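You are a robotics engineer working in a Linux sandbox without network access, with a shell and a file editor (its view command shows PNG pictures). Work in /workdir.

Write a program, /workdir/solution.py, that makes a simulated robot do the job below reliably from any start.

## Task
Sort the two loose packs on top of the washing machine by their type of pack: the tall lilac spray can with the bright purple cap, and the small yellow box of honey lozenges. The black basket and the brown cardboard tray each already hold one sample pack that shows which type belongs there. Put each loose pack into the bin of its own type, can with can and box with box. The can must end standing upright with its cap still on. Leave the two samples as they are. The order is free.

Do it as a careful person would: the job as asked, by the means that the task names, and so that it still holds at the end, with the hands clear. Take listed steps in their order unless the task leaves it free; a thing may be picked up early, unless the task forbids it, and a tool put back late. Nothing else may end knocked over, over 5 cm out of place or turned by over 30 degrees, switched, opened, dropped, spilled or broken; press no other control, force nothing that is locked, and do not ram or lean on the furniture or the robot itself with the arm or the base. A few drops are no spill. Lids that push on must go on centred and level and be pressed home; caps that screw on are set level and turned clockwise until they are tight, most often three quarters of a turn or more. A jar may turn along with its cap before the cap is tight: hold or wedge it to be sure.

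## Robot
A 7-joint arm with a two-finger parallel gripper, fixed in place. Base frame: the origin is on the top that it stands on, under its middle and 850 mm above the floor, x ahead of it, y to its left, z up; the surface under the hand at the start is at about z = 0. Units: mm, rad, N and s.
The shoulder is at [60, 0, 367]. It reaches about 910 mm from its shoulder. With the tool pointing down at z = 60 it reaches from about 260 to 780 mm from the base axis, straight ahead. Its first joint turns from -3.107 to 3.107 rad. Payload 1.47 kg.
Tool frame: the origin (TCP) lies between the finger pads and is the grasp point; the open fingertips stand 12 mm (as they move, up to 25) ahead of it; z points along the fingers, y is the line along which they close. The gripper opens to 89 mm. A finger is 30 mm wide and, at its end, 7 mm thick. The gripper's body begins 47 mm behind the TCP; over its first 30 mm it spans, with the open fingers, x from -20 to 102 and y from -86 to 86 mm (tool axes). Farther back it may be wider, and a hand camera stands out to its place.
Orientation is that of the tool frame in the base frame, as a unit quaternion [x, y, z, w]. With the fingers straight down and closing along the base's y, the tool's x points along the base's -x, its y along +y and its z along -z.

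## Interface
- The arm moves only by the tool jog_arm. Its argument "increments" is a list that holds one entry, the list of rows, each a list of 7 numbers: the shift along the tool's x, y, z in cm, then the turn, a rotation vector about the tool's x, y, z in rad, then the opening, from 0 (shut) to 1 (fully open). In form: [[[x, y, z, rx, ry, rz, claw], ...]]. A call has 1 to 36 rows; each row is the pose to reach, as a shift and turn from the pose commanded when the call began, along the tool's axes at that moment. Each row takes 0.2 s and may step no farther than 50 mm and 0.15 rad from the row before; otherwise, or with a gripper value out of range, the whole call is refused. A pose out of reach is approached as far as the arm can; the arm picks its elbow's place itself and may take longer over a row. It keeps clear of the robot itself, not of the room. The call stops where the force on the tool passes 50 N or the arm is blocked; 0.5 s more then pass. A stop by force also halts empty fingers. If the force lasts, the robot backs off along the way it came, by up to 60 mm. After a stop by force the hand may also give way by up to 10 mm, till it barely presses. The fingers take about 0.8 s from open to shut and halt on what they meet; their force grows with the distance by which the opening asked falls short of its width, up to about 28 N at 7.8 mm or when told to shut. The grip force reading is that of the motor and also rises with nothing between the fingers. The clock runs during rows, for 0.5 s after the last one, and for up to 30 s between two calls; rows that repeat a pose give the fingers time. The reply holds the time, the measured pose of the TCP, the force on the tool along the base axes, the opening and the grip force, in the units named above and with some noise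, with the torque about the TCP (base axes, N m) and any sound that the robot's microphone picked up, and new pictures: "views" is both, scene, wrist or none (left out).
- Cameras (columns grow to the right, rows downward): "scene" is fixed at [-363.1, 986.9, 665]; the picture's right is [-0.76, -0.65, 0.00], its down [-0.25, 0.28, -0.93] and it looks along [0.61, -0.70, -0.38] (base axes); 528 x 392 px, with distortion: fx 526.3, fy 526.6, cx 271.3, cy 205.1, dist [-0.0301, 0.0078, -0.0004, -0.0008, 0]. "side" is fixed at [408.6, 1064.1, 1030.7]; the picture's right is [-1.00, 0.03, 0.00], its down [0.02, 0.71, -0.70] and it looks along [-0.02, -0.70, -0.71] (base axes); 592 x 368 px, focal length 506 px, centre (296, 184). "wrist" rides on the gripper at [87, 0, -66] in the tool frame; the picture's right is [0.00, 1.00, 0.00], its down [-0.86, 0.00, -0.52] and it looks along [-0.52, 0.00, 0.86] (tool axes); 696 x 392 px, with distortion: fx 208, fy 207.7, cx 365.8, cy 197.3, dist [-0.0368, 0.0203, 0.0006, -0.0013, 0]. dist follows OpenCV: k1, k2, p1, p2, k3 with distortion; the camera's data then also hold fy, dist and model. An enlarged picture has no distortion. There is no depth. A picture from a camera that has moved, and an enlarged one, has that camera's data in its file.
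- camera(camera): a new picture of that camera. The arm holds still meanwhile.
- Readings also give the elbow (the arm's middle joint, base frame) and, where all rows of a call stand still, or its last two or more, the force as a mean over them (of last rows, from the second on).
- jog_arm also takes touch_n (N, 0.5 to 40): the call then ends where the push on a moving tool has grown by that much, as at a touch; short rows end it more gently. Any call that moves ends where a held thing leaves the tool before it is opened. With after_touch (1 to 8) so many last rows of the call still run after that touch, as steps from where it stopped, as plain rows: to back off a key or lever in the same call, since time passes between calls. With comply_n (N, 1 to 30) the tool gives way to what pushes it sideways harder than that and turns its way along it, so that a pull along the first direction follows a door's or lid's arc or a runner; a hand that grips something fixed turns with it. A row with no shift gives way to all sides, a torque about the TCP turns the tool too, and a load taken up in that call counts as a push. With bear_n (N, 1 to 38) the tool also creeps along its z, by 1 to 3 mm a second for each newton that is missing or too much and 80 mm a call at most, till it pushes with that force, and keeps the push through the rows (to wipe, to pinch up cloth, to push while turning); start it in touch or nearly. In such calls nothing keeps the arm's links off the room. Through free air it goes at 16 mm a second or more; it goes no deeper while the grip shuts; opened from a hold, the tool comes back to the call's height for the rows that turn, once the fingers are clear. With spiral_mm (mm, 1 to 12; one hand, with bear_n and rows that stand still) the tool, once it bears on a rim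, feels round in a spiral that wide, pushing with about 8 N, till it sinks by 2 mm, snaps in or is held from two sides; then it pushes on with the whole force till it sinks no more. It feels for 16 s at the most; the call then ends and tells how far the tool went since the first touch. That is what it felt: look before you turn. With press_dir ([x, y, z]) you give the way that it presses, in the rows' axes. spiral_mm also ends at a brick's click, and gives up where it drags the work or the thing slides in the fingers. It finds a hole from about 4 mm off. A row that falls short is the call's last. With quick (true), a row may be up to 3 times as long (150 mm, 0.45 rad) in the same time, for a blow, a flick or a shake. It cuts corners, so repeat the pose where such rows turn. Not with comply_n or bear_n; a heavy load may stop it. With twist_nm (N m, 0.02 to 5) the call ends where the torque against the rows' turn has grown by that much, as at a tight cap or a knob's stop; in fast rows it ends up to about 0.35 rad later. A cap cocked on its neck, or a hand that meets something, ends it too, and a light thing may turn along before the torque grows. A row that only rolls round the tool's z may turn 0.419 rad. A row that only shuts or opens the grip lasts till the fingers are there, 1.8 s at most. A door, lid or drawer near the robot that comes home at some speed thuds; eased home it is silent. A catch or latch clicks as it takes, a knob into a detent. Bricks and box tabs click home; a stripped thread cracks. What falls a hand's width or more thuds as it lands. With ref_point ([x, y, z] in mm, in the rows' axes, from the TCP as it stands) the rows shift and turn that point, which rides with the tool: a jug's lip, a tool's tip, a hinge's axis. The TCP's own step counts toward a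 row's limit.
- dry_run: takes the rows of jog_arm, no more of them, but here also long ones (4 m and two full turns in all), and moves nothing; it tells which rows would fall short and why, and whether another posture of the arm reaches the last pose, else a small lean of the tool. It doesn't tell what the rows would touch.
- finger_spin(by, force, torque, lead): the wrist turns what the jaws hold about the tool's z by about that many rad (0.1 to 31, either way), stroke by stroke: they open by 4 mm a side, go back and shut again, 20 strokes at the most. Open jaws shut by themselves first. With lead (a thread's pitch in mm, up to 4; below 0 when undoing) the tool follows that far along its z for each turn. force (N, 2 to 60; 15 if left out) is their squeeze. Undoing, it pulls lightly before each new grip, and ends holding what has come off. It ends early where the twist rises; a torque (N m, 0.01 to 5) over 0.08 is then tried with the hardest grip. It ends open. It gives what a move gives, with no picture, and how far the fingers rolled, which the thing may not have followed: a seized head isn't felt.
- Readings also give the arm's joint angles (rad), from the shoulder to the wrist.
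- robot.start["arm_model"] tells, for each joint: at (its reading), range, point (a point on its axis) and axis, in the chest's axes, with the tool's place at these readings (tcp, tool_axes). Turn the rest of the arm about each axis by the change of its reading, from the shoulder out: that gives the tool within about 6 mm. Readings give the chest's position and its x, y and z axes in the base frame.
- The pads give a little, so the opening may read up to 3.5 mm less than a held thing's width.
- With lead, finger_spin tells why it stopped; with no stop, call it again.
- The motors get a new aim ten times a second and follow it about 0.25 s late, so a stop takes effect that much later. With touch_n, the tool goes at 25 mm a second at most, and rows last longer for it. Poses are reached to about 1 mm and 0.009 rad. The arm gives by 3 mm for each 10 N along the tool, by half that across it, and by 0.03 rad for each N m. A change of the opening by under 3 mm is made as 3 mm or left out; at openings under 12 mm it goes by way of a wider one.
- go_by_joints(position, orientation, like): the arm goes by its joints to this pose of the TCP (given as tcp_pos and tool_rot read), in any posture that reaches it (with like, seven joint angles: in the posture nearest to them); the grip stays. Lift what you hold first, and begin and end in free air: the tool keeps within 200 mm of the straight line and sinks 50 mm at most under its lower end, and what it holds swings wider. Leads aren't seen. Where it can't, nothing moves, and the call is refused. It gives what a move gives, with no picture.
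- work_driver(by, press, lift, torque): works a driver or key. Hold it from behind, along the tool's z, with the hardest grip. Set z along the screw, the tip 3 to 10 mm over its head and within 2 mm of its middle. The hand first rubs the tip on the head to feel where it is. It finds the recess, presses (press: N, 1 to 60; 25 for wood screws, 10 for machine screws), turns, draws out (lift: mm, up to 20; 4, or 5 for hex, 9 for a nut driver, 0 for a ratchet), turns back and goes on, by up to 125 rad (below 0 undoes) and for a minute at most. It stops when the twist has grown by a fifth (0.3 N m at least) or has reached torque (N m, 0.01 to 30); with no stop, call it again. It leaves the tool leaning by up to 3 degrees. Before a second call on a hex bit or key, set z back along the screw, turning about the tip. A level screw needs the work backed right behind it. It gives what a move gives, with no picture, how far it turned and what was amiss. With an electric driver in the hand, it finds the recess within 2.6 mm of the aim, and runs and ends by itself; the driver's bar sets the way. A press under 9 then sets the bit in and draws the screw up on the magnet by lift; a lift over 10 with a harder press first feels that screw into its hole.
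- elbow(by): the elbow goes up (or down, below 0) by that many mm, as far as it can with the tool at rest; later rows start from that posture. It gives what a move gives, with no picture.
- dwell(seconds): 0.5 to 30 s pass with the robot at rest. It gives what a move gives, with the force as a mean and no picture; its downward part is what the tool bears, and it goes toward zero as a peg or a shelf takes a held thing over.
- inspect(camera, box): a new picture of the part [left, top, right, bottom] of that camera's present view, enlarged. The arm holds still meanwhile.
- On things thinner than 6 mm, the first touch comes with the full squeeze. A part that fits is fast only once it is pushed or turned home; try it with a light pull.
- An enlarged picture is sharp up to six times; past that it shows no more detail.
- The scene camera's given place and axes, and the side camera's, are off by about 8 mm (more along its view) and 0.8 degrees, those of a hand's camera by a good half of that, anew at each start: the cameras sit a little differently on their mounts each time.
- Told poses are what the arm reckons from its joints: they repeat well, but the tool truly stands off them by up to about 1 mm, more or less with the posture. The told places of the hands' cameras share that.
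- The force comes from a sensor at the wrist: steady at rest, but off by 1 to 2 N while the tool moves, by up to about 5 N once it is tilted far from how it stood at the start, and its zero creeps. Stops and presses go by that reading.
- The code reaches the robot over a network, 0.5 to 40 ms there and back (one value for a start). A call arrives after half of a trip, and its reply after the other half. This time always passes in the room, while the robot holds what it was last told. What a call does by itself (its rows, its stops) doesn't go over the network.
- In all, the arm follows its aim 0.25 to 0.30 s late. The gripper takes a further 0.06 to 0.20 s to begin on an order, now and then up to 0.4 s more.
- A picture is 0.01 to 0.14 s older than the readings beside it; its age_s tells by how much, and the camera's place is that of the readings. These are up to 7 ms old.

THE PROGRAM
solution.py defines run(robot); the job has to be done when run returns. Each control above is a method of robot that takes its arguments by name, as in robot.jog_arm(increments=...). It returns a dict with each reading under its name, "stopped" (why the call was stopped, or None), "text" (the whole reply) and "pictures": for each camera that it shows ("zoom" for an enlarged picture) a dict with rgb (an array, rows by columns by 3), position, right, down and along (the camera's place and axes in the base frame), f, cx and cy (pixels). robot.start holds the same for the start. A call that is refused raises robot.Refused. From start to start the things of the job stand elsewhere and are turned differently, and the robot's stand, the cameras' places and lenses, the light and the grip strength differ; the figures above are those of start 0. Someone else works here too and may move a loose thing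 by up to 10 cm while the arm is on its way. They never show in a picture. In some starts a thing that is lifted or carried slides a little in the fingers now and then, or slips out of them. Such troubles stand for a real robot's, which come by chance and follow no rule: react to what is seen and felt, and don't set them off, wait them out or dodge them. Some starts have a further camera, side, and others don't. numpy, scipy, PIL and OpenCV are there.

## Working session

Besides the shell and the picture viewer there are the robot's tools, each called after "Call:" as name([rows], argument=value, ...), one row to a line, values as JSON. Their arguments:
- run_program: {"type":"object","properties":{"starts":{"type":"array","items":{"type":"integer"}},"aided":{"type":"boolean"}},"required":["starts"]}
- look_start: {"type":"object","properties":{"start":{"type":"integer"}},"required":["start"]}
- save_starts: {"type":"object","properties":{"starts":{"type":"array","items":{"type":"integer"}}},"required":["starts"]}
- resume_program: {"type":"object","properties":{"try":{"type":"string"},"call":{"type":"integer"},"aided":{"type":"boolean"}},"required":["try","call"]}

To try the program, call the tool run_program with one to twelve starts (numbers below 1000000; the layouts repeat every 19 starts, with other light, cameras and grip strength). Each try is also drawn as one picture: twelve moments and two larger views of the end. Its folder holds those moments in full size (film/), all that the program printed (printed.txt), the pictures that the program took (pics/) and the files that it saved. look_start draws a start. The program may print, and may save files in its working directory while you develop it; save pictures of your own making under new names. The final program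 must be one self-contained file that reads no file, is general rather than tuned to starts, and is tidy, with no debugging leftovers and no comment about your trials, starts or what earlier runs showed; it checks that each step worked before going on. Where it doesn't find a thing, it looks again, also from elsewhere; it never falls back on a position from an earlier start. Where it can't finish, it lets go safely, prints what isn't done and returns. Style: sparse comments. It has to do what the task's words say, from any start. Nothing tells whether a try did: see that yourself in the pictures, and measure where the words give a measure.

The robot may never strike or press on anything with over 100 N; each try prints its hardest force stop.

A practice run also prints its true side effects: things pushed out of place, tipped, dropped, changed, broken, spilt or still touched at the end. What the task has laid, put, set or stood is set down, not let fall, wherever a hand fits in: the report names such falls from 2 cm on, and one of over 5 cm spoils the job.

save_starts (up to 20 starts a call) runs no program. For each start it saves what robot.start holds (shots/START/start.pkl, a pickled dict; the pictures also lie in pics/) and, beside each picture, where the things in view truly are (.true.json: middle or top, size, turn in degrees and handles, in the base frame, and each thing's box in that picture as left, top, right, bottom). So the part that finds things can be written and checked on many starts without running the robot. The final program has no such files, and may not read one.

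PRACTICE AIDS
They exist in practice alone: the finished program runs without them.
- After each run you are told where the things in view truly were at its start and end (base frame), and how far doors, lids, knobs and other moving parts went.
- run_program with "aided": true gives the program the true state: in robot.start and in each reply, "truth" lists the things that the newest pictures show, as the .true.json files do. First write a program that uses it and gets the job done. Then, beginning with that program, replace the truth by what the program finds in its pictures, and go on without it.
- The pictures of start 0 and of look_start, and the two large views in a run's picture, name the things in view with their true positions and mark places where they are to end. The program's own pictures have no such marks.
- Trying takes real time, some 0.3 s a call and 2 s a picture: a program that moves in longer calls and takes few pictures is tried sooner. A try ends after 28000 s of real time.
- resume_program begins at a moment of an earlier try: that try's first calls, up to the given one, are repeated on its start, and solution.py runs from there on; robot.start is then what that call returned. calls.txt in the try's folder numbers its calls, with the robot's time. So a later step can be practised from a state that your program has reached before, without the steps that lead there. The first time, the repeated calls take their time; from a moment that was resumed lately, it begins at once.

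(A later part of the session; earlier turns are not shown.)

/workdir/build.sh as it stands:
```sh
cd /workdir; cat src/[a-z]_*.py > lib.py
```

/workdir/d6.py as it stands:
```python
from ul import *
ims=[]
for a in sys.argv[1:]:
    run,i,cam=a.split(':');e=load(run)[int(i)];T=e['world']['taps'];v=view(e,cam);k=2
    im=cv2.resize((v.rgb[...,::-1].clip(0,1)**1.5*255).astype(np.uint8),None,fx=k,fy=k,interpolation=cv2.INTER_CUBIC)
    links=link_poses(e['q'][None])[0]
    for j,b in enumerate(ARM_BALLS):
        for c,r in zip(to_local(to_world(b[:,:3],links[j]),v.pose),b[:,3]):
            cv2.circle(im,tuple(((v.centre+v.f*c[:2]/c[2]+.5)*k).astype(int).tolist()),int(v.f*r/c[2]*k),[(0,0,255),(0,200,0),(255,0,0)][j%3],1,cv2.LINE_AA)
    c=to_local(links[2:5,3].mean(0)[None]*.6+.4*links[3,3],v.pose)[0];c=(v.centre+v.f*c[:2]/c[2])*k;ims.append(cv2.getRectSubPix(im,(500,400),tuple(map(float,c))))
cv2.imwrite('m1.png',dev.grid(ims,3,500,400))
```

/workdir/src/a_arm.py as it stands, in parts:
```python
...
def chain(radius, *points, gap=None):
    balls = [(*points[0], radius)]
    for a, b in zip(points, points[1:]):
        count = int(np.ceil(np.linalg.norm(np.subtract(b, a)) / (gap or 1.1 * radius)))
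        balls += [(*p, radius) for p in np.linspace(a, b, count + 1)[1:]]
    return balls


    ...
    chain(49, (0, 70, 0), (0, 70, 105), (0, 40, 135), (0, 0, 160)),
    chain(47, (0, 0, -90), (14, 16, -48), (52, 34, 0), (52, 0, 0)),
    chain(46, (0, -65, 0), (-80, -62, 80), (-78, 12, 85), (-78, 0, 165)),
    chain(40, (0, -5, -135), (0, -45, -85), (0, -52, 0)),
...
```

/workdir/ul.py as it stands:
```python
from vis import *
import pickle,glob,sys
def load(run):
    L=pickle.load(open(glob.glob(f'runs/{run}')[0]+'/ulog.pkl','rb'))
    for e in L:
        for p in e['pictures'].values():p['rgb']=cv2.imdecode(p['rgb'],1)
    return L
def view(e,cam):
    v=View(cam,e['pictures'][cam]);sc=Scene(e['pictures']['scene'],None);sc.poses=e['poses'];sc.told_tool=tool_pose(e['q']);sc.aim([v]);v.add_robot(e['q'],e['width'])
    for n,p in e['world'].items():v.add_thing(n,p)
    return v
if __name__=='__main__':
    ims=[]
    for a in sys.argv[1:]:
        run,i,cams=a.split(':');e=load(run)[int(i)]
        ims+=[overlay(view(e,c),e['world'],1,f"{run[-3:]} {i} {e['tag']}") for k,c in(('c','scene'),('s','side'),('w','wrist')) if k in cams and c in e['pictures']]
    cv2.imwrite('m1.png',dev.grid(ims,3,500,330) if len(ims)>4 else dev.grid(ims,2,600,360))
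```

View /workdir/m1.png

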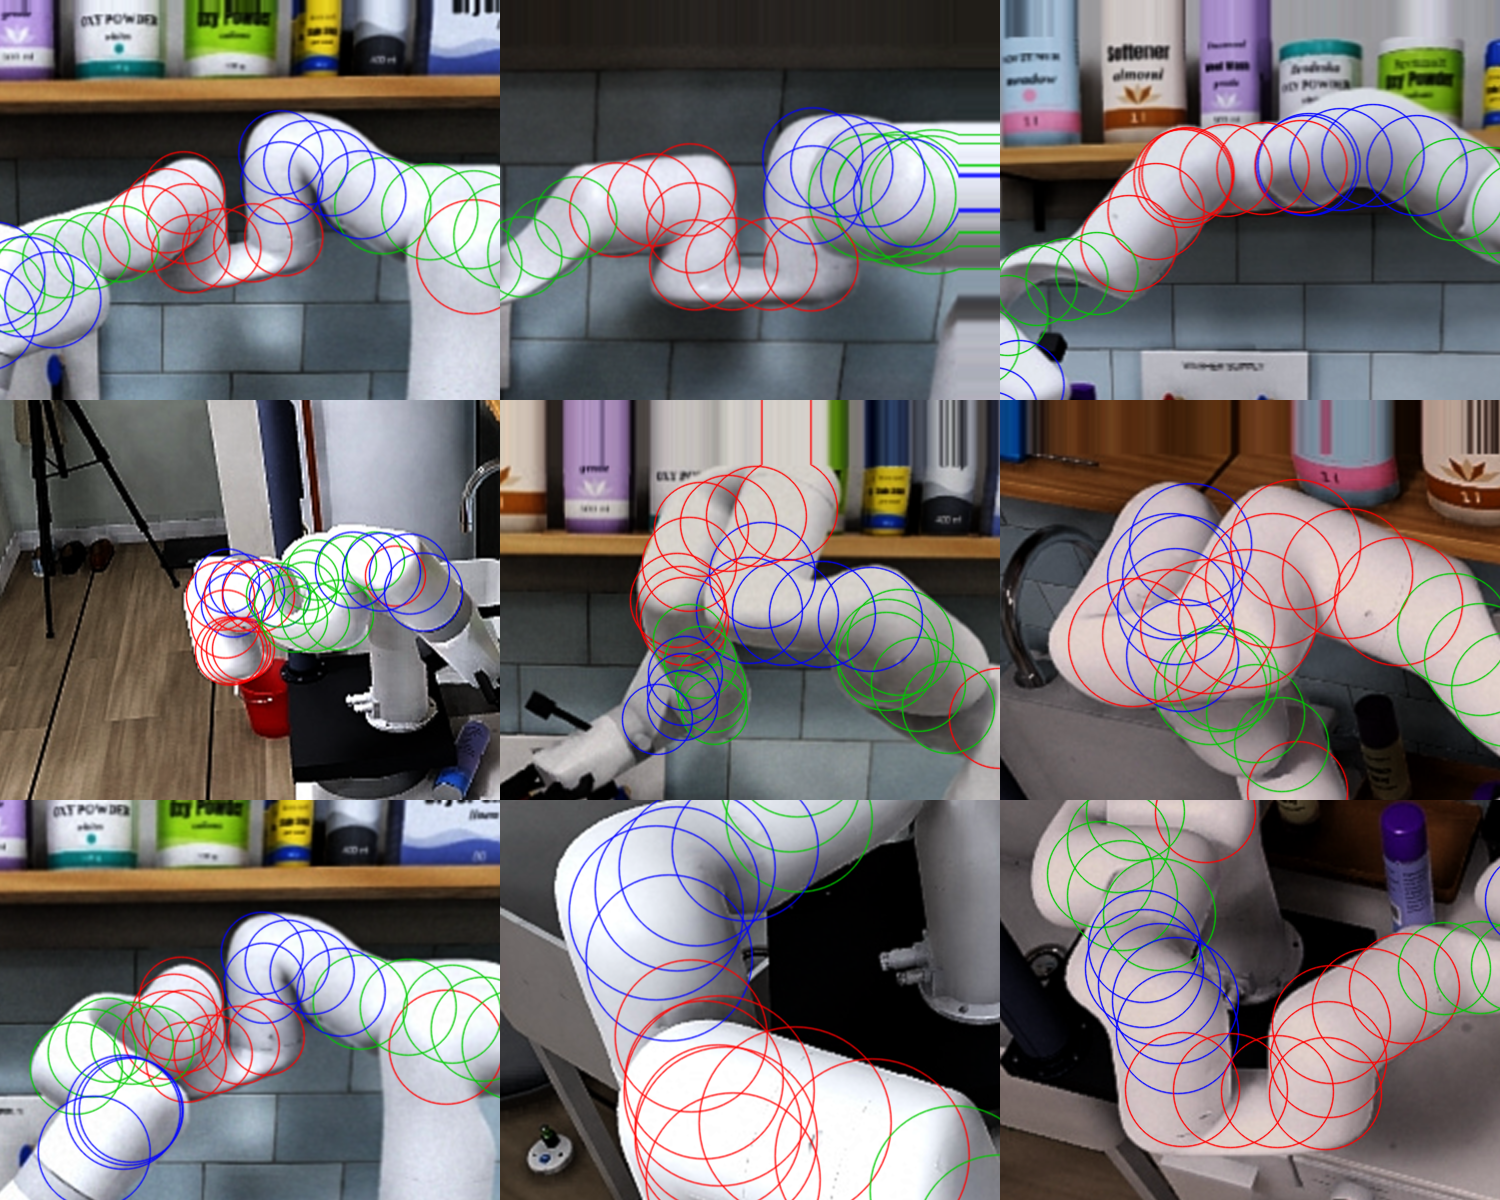

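```bash
cd /workdir && export OMP_NUM_THREADS=1 OPENBLAS_NUM_THREADS=1 && python - <<'E'
p='src/a_arm.py';s=open(p).read()
s=s.replace("chain(47, (0, 0, -90), (14, 16, -48), (52, 34, 0), (52, 0, 0)),","chain(47, (0, 0, -90), (2, 12, -45), (12, 30, -22), (52, 34, 0), (52, 0, 0)),")
s=s.replace("chain(46, (0, -65, 0), (-80, -62, 80), (-78, 12, 85), (-78, 0, 165)),","chain(46, (3, -69, -3), (-80, -67, 80), (-78, 10, 85), (-78, 0, 165)),")
open(p,'w').write(s)
E
bash build.sh; python d6.py 014_start49:27:scene $(cut -d' ' -f3,6,7,8,9 p1.txt)
```

```text
(no output)
```

View /workdir/m1.png

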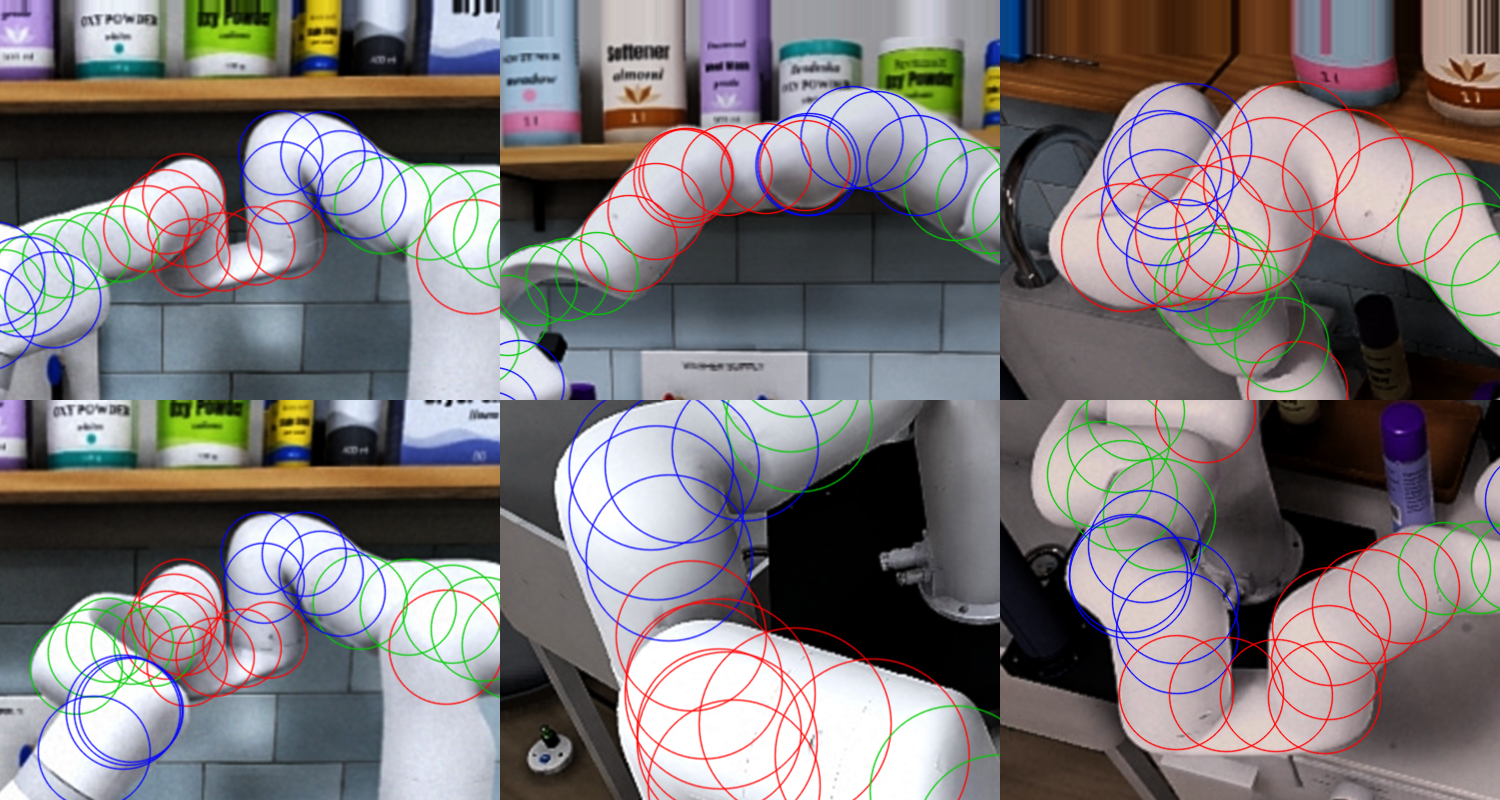

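```bash
cd /workdir; ls; wc -l src/*.py; cat mk.sh build.sh; cat tracing.txt
```

```text
a_arm.old
aided.py
an1.py
an2.py
an3.py
b_world.old
build.sh
carve.pkl
carve.py
carve2.py
carve3.py
col.py
d1.py
d2.py
d3.py
d4.py
d5.py
d6.py
data.py
dev.py
exp1.py
exp2.py
gb.py
h1.py
h2.py
h3.py
iktest.py
kin.py
lay.py
lib.py
lt.py
lv.py
m1.png
m2.png
m3.png
m4.png
m5.png
mc.py
mk.sh
mkaided.py
mont.py
ov1.py
ov2.py
ov3.py
p1.txt
p2.txt
pdiag.py
pdiag_names.py
pics
ptest.py
rp.py
runs
shots
shp.py
shp2.py
shp3.py
solution.py
sph.py
sq.py
src
src.bak1
st.py
start0
summ.py
summ2.py
tr.sh
tracing.txt
tw.py
ul.py
v10.py
v11.py
v7.py
v8.py
v9.py
vis.py
vox.pkl
  375 src/a_arm.py
  398 src/b_world.py
  450 src/c_sight.py
  111 src/d_motion.py
  302 src/e_job.py
 1636 total
cd /workdir; bash build.sh; (cat lib.py; sed "s/__NOSIDE__/${1:-0}/;s/__DROP__/${2:-0}/" tracing.txt) > solution.py; python -c "import solution"
cd /workdir; cat src/[a-z]_*.py > lib.py

# ---- development tracing
import pickle as _pk,time as _tm
_LOG=[];_OUT=[]
def _p(*a):_OUT.append(' '.join(str(x) for x in a))
_look=Job.look;_upd=Scene.update
def _update(s,pics,q,w):
    import sys
    before=dict(s.poses);V=_upd(s,pics,q,w);tag=sys._getframe(2).f_code.co_name
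    J={k:{**v,'rgb':cv2.imencode('.jpg',v['rgb'],[1,96,cv2.IMWRITE_JPEG_SAMPLING_FACTOR,cv2.IMWRITE_JPEG_SAMPLING_FACTOR_444])[1]} for k,v in pics.items()}
    _LOG.append(dict(tag=tag,q=q,width=w,pictures=J,held=s.held,before=before,poses=dict(s.poses),world=s.world,missed=set(s.missed),sighted=set(s.sighted)))
    ch=['%s%.0f'%(n,np.linalg.norm(s.poses[n][3]-before[n][3])) if n in before else '+'+n for n in SHAPES if n in s.poses and len(_LOG)>1 and (n not in before or np.linalg.norm(s.poses[n][3]-before[n][3])>5)]
    _p('look',len(_LOG)-1,tag,'tcp',tool_pose(q)[3].round(),'w',w,*ch,'missed',*s.missed,'unsighted',*(set(SHAPES)-s.sighted),('grip %s %s'%(s.poses[s.held][3].round(1),s.poses[s.held][2].round(2))) if s.held else '')
    return V
Scene.update=_update
_bp=Job.best_plan
def _best(s,pack,site,*a,**k):
    t=_tm.time();p=_bp(s,pack,site,*a,**k);_p('plan',pack,site,'%.0fs'%(_tm.time()-t),p and 'cost %.0f (%.0f %.0f)'%(p.cost,p.pick.cost,p.place.cost));return p
Job.best_plan=_best
_jog=Arm.jog
_ST={'dropped':set()}
def _j(a,poses,**o):
    import sys,re
    job=_ST.get('job');g=_ST['rng']
    if __DROP__ and job and job.scene.held and job.scene.held not in _ST['dropped'] and sys._getframe(1).f_code.co_name=='follow' and g.random()<0.55:
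        _ST['dropped'].add(job.scene.held);k=int(g.integers(len(poses)));keep=a.opening
        if k:_jog(a,poses[:k])
        a.opening=a.width+6;_jog(a,poses[k:k+4]);a.wait(.5);a.opening=keep;_jog(a,np.array([a.tool]*2));return 'injected drop'
    r=_jog(a,poses,**o);snd=re.findall(r'[^\n]*(?:sound|thud|click|crack)[^\n]*',a.reading['text'])
    _CALLS.append('%d %s t%s n%d %s w%s f%s %s %s'%(len(_LOG)-1,[sys._getframe(k).f_code.co_name for k in (1,2,3)],a.reading['time'],len(poses),a.tool[3].round(),a.width,a.reading['force'],r or '',snd or ''))
    if r or snd or len(poses)==2 and np.allclose(poses[0],poses[1]) or 'bear_n' in o:_p('  jog t',a.reading['time'],a.tool[3].round(1),'aim',poses[-1][3].round(1),'w',a.width,a.reading['grasp_force'],'f',a.reading['force'],(r or '')[:60],*[x[:80] for x in snd])
    return r
_CALLS=[];_init=Job.__init__
def _i(s,robot):
    _ST['rng']=np.random.default_rng(int(robot.start['pictures']['scene']['rgb'].sum()));_init(s,robot);_ST['job']=s
Job.__init__=_i
Arm.jog=_j
_rc=Job.recover
def _rec(s):
    import sys,traceback;_p('!!',sys.exc_info()[1],[f.name for f in traceback.extract_tb(sys.exc_info()[2])][2:]);_rc(s)
Job.recover=_rec
_run=run
def run(robot):
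    if __NOSIDE__:robot.start['pictures'].pop('side',None)
    try:_run(robot)
    finally:_pk.dump(_LOG,open('ulog.pkl','wb'));open('jogs.txt','w').write('\n'.join(_CALLS)+'\n');open('trace.txt','w').write('\n'.join(_OUT)+'\n')
```

```bash
cd /workdir; cat src/e_job.py
```

```text
# ---------------------------------------------------------------- the job

PACKS = ("box", "can")
SQUEEZE = {"box": 3.5, "can": 9.0}
HOVER = 22.0
MOST_STEPS = 36
MOST_SEARCHES = 4


def differs(a, b, shift, turn):
    return np.linalg.norm(a[3] - b[3]) > shift or np.linalg.norm(turn_between(a, b)) > turn


def lowest_point(pack, pose):
    if pack == "can":
        return pose[3, 2] - CAN_HEIGHT / 2 * abs(pose[2, 2]) - CAN_RADIUS * np.hypot(*pose[2, :2])
    return pose[3, 2] - np.abs(pose[:3, 2]) @ BOX_HALF


class Job:
    def __init__(self, robot):
        self.robot, self.arm, self.rng = robot, Arm(robot), np.random.default_rng(0)
        pictures = robot.start["pictures"]
        self.cameras = [camera for camera in ("scene", "side", "wrist") if camera in pictures]
        self.scene = Scene(pictures["scene"], self.rng)
        self.mount = compose(camera_pose(pictures["wrist"]), invert(self.arm.tool))
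        self.viewpoints, self.held_width, self.checked = [], None, False
        self.scene.update(pictures, self.arm.q, self.arm.width)

    # -------- knowing where things are

    def look(self):
        pictures = {camera: self.robot.camera(camera=camera)["pictures"][camera] for camera in self.cameras}
        self.scene.update(pictures, self.arm.q, self.arm.width)

    @property
    def world(self):
        """What has been seen; unseen taps are taken to be right behind the bins."""
        return {"taps": compose(level_pose(-160, 75, 0), self.scene.wall_side())} | self.scene.world

    def known(self, name):
        return name in self.scene.poses and name not in self.scene.missed

    def bin_for(self, pack):
        world = self.world
        for other, name in itertools.product(sorted(PACKS, key=lambda p: p != pack), BINS):
            sample_name = "sample " + other
            if sample_name in world and name in world and inside(name, world[name], world[sample_name][3:])[0]:
                return name if other == pack else next(b for b in BINS if b != name)
        return None

    def is_sorted(self, pack):
        name, world = self.bin_for(pack), self.world
        if pack == self.scene.held or not self.known(pack) or name not in world:
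            return False
        pose = world[pack]
        return inside(name, world[name], pose[3:], 15)[0] and (pack == "box" or pose[2, 2] > 0.99)

    def survey(self, wanted):
        """Look down on the washer from a new place, most of all at the wanted things."""
        self.get_clear()
        world, points, worth = self.world, [], []
        for name in SHAPES:
            if self.known(name):
                marks = np.concatenate([part.points for part in SHAPES[name]])
                marks = to_world(marks[self.rng.integers(len(marks), size=8)], world[name])
            elif name == "taps":
                marks = to_world(self.rng.uniform((-70, 0, 170), (70, 220, 170), (8, 3)), world["taps"])
            else:
                marks = to_world(self.rng.uniform((-280, -560, 30), (280, -40, 90), (8, 3)), world["taps"])
            points += list(marks)
            worth += [250.0 if name in wanted else 80.0] * 8
        solids = obstacles(world, 15 if self.viewpoints else 30, hollow=False)
        if not all(self.known(name) for name in ("can", "basket")) or "sample can" not in world:
            solids.append(solid(compose(level_pose(0, -300, 0), world["taps"]), (330, 330), (0, CAN_HEIGHT)))
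        path, space = way_to_view(solids, self.arm.q, self.arm.width, self.mount, np.array(points), np.array(worth),
                                  self.viewpoints, self.rng)
        self.arm.follow(path, space)
        self.viewpoints.append(compose(self.mount, self.arm.tool)[3])
        self.look()

    def find(self, names):
        """Look from further places until the wrist camera has borne out the named things."""
        for _ in range(MOST_SEARCHES):
            wanted = [name for name in names if name not in self.scene.sighted or not self.known(name)]
            if not wanted:
                return
            self.survey(wanted)

    def check_unchanged(self, plan):
        world, planned = self.world, plan.handling.world
        if self.scene.held:
            self.check_grip()
            if differs(self.scene.poses[self.scene.held], plan.grip, 12, 0.15):
                raise Interrupted("the pack has slid in the fingers")
        elif not self.known(plan.handling.pack):
            raise Interrupted("the pack is not where it was")
        for name in set(world) - {self.scene.held}:
            if name not in planned or differs(world[name], planned[name], 14, 0.2):
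                raise Interrupted(f"the {name} is not where it was")

    def is_gripping(self):
        return self.arm.width > max(self.held_width - 5, self.arm.opening + 1.2)

    def check_grip(self):
        if not self.is_gripping():
            raise Interrupted("the pack has left the fingers")

    # -------- planning

    def best_plan(self, pack, site, world, q, tries=3):
        if pack == self.scene.held:
            grips, costs, width = self.scene.poses[pack][None], None, self.held_width
        else:
            grips, costs, width = grip_options(pack, world[pack])
        handling, plans = Handling(world, pack, site, width, self.rng), []
        for attempt in range(3 * tries):
            if len(plans) >= tries and min(plan.cost for plan in plans) < 2500 * attempt:
                break
            with suppress(NoWay):
                plans.append(handling.plan(q, grips, costs))
        return min(plans, key=lambda plan: plan.cost, default=None)

    def choose(self, packs):
        """The next transfer: the box first unless the can is in its way, by way of the washer's top if need be."""
        world, q = self.world, self.arm.q
        first = self.best_plan(packs[0], self.bin_for(packs[0]), world, q)
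        if len(packs) > 1 and (first is None or first.cost > 7000):
            other = self.best_plan(packs[1], self.bin_for(packs[1]), world, q)
            if other:
                later = world | {packs[1]: compose(other.grip, tool_pose(other.place.at))}
                second = self.best_plan(packs[0], self.bin_for(packs[0]), later, other.place.after)
                if first is None or (second and second.cost < 0.7 * first.cost):
                    return other
        if first is None or first.cost > 25000:
            detour = self.best_plan(packs[0], "washer", world, q)
            if detour and (first is None or detour.cost < 0.3 * first.cost):
                return detour
        return first

    # -------- acting

    def get_clear(self):
        for _ in range(2):
            target = way_out(self.world, self.scene.held, self.arm.q, self.arm.width, self.rng)
            if target is None:
                return
            self.arm.go(target, 12)

    def travel(self, plan, path, space):
        """Follow a planned path, with looks on the way in case something has moved or slid."""
        steps = np.linalg.norm(np.diff(tool_pose(path)[:, 3], axis=0), axis=1)
        left = np.append(np.cumsum(steps[::-1])[::-1], 0)
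        stops = [np.argmax(left < length) for length in (750, 400, 130) if left[0] > length + 100]
        for first, last in itertools.pairwise([0, *stops, len(path) - 1]):
            self.arm.follow(path[first:last + 1], space, plan.grip)
            self.look()
            self.check_unchanged(plan)

    def pick(self, plan):
        arm, handling, pack = self.arm, plan.handling, plan.handling.pack
        arm.set_opening(handling.travel.opening)
        self.travel(plan, plan.travel, handling.travel)
        relative = compose(tool_pose(plan.pick.at), invert(handling.world[pack]))
        for back in (45, 0):
            target = compose(relative, self.world[pack])
            arm.go(shifted(target, -back * target[2]), 8, touch_n=8)
            self.look()
            self.check_unchanged(plan)
        target = compose(relative, self.world[pack])
        if differs(target, arm.tool, 1.5, 0.03):
            arm.go(target, 5)
        arm.set_opening(handling.width - SQUEEZE[pack])
        self.held_width = handling.width
        if not self.is_gripping() or arm.width > handling.width + 5:
            arm.set_opening(handling.travel.opening)
            self.scene.settle(pack, self.world[pack])
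            raise Interrupted("the pads did not close on the pack")
        self.scene.take(pack, plan.grip)
        arm.go(shifted(arm.tool, tool_pose(plan.pick.after)[3] - tool_pose(plan.pick.at)[3]), 12)
        self.look()
        self.check_unchanged(plan)

    def place(self, plan):
        arm, pack = self.arm, plan.handling.pack
        self.travel(plan, plan.carry, plan.handling.carry)
        over, rest = (compose(plan.grip, tool_pose(q)) for q in (plan.place.before, plan.place.at))
        withdrawal = tool_pose(plan.place.after)[3] - tool_pose(plan.place.at)[3]
        way = [over, shifted(rest, HOVER * UP), rest]
        for stage in range(2):
            handling = Handling(self.world, pack, plan.handling.site, self.held_width, self.rng)
            grip = self.scene.poses[pack]
            way = handling.descent(arm.q, grip, way, withdrawal)
            for pose in way[:-1]:
                arm.go(compose(invert(grip), pose), 6, touch_n=5)
            way = way[-2:]
            if not stage:
                self.look()
                self.check_grip()
        self.touch_down(compose(invert(grip), way[-1]), handling.floor[3, 2])
        self.release(handling.release.opening)
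        arm.go(shifted(arm.tool, withdrawal), 10)
        self.look()

    def touch_down(self, rest, floor):
        """Lower the pack until the floor bears it, and see that it stands as it should."""
        pack = self.scene.held
        for push, tolerance in ((3, 5), (4, 12)):
            touched = self.arm.move(shifted(rest, -2.5 * tolerance * UP), 1.5, touch_n=push)
            self.check_grip()
            self.look()
            pose = self.world[pack]
            if pack == "can" and 0.5 < pose[2, 2] < 0.996:
                raise Interrupted("the can leans in the fingers")
            if touched and lowest_point(pack, pose) < floor + tolerance:
                return
        raise Interrupted("the pack has not reached the floor")

    def release(self, opening):
        tool = self.arm.tool
        self.arm.set_opening(opening)
        self.scene.put(tool)

    def drag(self, pack):
        """Draw a pack that the fingers can't get round into the open, with their tips on its top."""
        arm, pose = self.arm, self.world[pack]
        path, space, shift = way_to_drag(self.world, pack, arm.q, self.rng)
        arm.set_opening(0)
        arm.follow(path, space)
        self.look()
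        if differs(self.world[pack], pose, 14, 0.3):
            raise Interrupted("the pack is not where it was")
        if arm.move(shifted(arm.tool, -(DRAG_HOVER + 10) * UP), 2, touch_n=3):
            arm.move(shifted(arm.tool, shift), 4, bear_n=4, press_dir=(-arm.tool[:3, 2]).tolist())
        self.scene.settle(pack, shifted(pose, shift))
        arm.go(shifted(arm.tool, DRAG_HOVER * UP), 10)
        self.look()

    def recover(self):
        """After a step went wrong, see what is still in the hand and where everything is now."""
        if self.scene.held and not self.is_gripping():
            self.scene.forget(self.scene.held)
            self.arm.wait(2.0)
        self.look()

    def pending(self):
        if self.scene.held:
            return [self.scene.held]
        if not self.viewpoints:
            self.survey(SHAPES)
            self.find(SHAPES)
        self.find([*PACKS, *BINS])
        return [pack for pack in PACKS
                if self.known(pack) and not self.is_sorted(pack) and self.bin_for(pack) in self.world]

    def step(self):
        """Do the next transfer; returns False once a last look shows nothing more to be done."""
        packs = self.pending()
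        if not packs:
            if self.checked:
                return False
            self.checked = True
            self.survey(PACKS)
            return True
        self.checked = False
        self.get_clear()
        plan = self.choose(packs)
        if plan:
            if not self.scene.held:
                self.pick(plan)
            self.place(plan)
        elif self.scene.held:
            raise NoWay
        elif packs[0] == "can" and is_upright(self.world["can"]):
            self.survey(packs)
        else:
            self.drag(packs[0])
        return True

    def finish(self):
        """Set down whatever is still held and take the hand away."""
        if self.scene.held:
            self.arm.move(shifted(self.arm.tool, -400 * UP), 4, touch_n=3)
            self.release(self.arm.width + RELEASE_PLAY[self.scene.held])
        with suppress(Interrupted):
            self.get_clear()


def run(robot):
    job = Job(robot)
    for _ in range(MOST_STEPS):
        try:
            if not job.step():
                break
        except (Interrupted, NoWay, robot.Refused) as trouble:
            print("Looking again:", trouble)
            job.recover()
    job.finish()
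    for pack in PACKS:
        print(f"The {pack} is in its bin." if job.is_sorted(pack) else f"Not done: the {pack} is not seen in its bin.")
```

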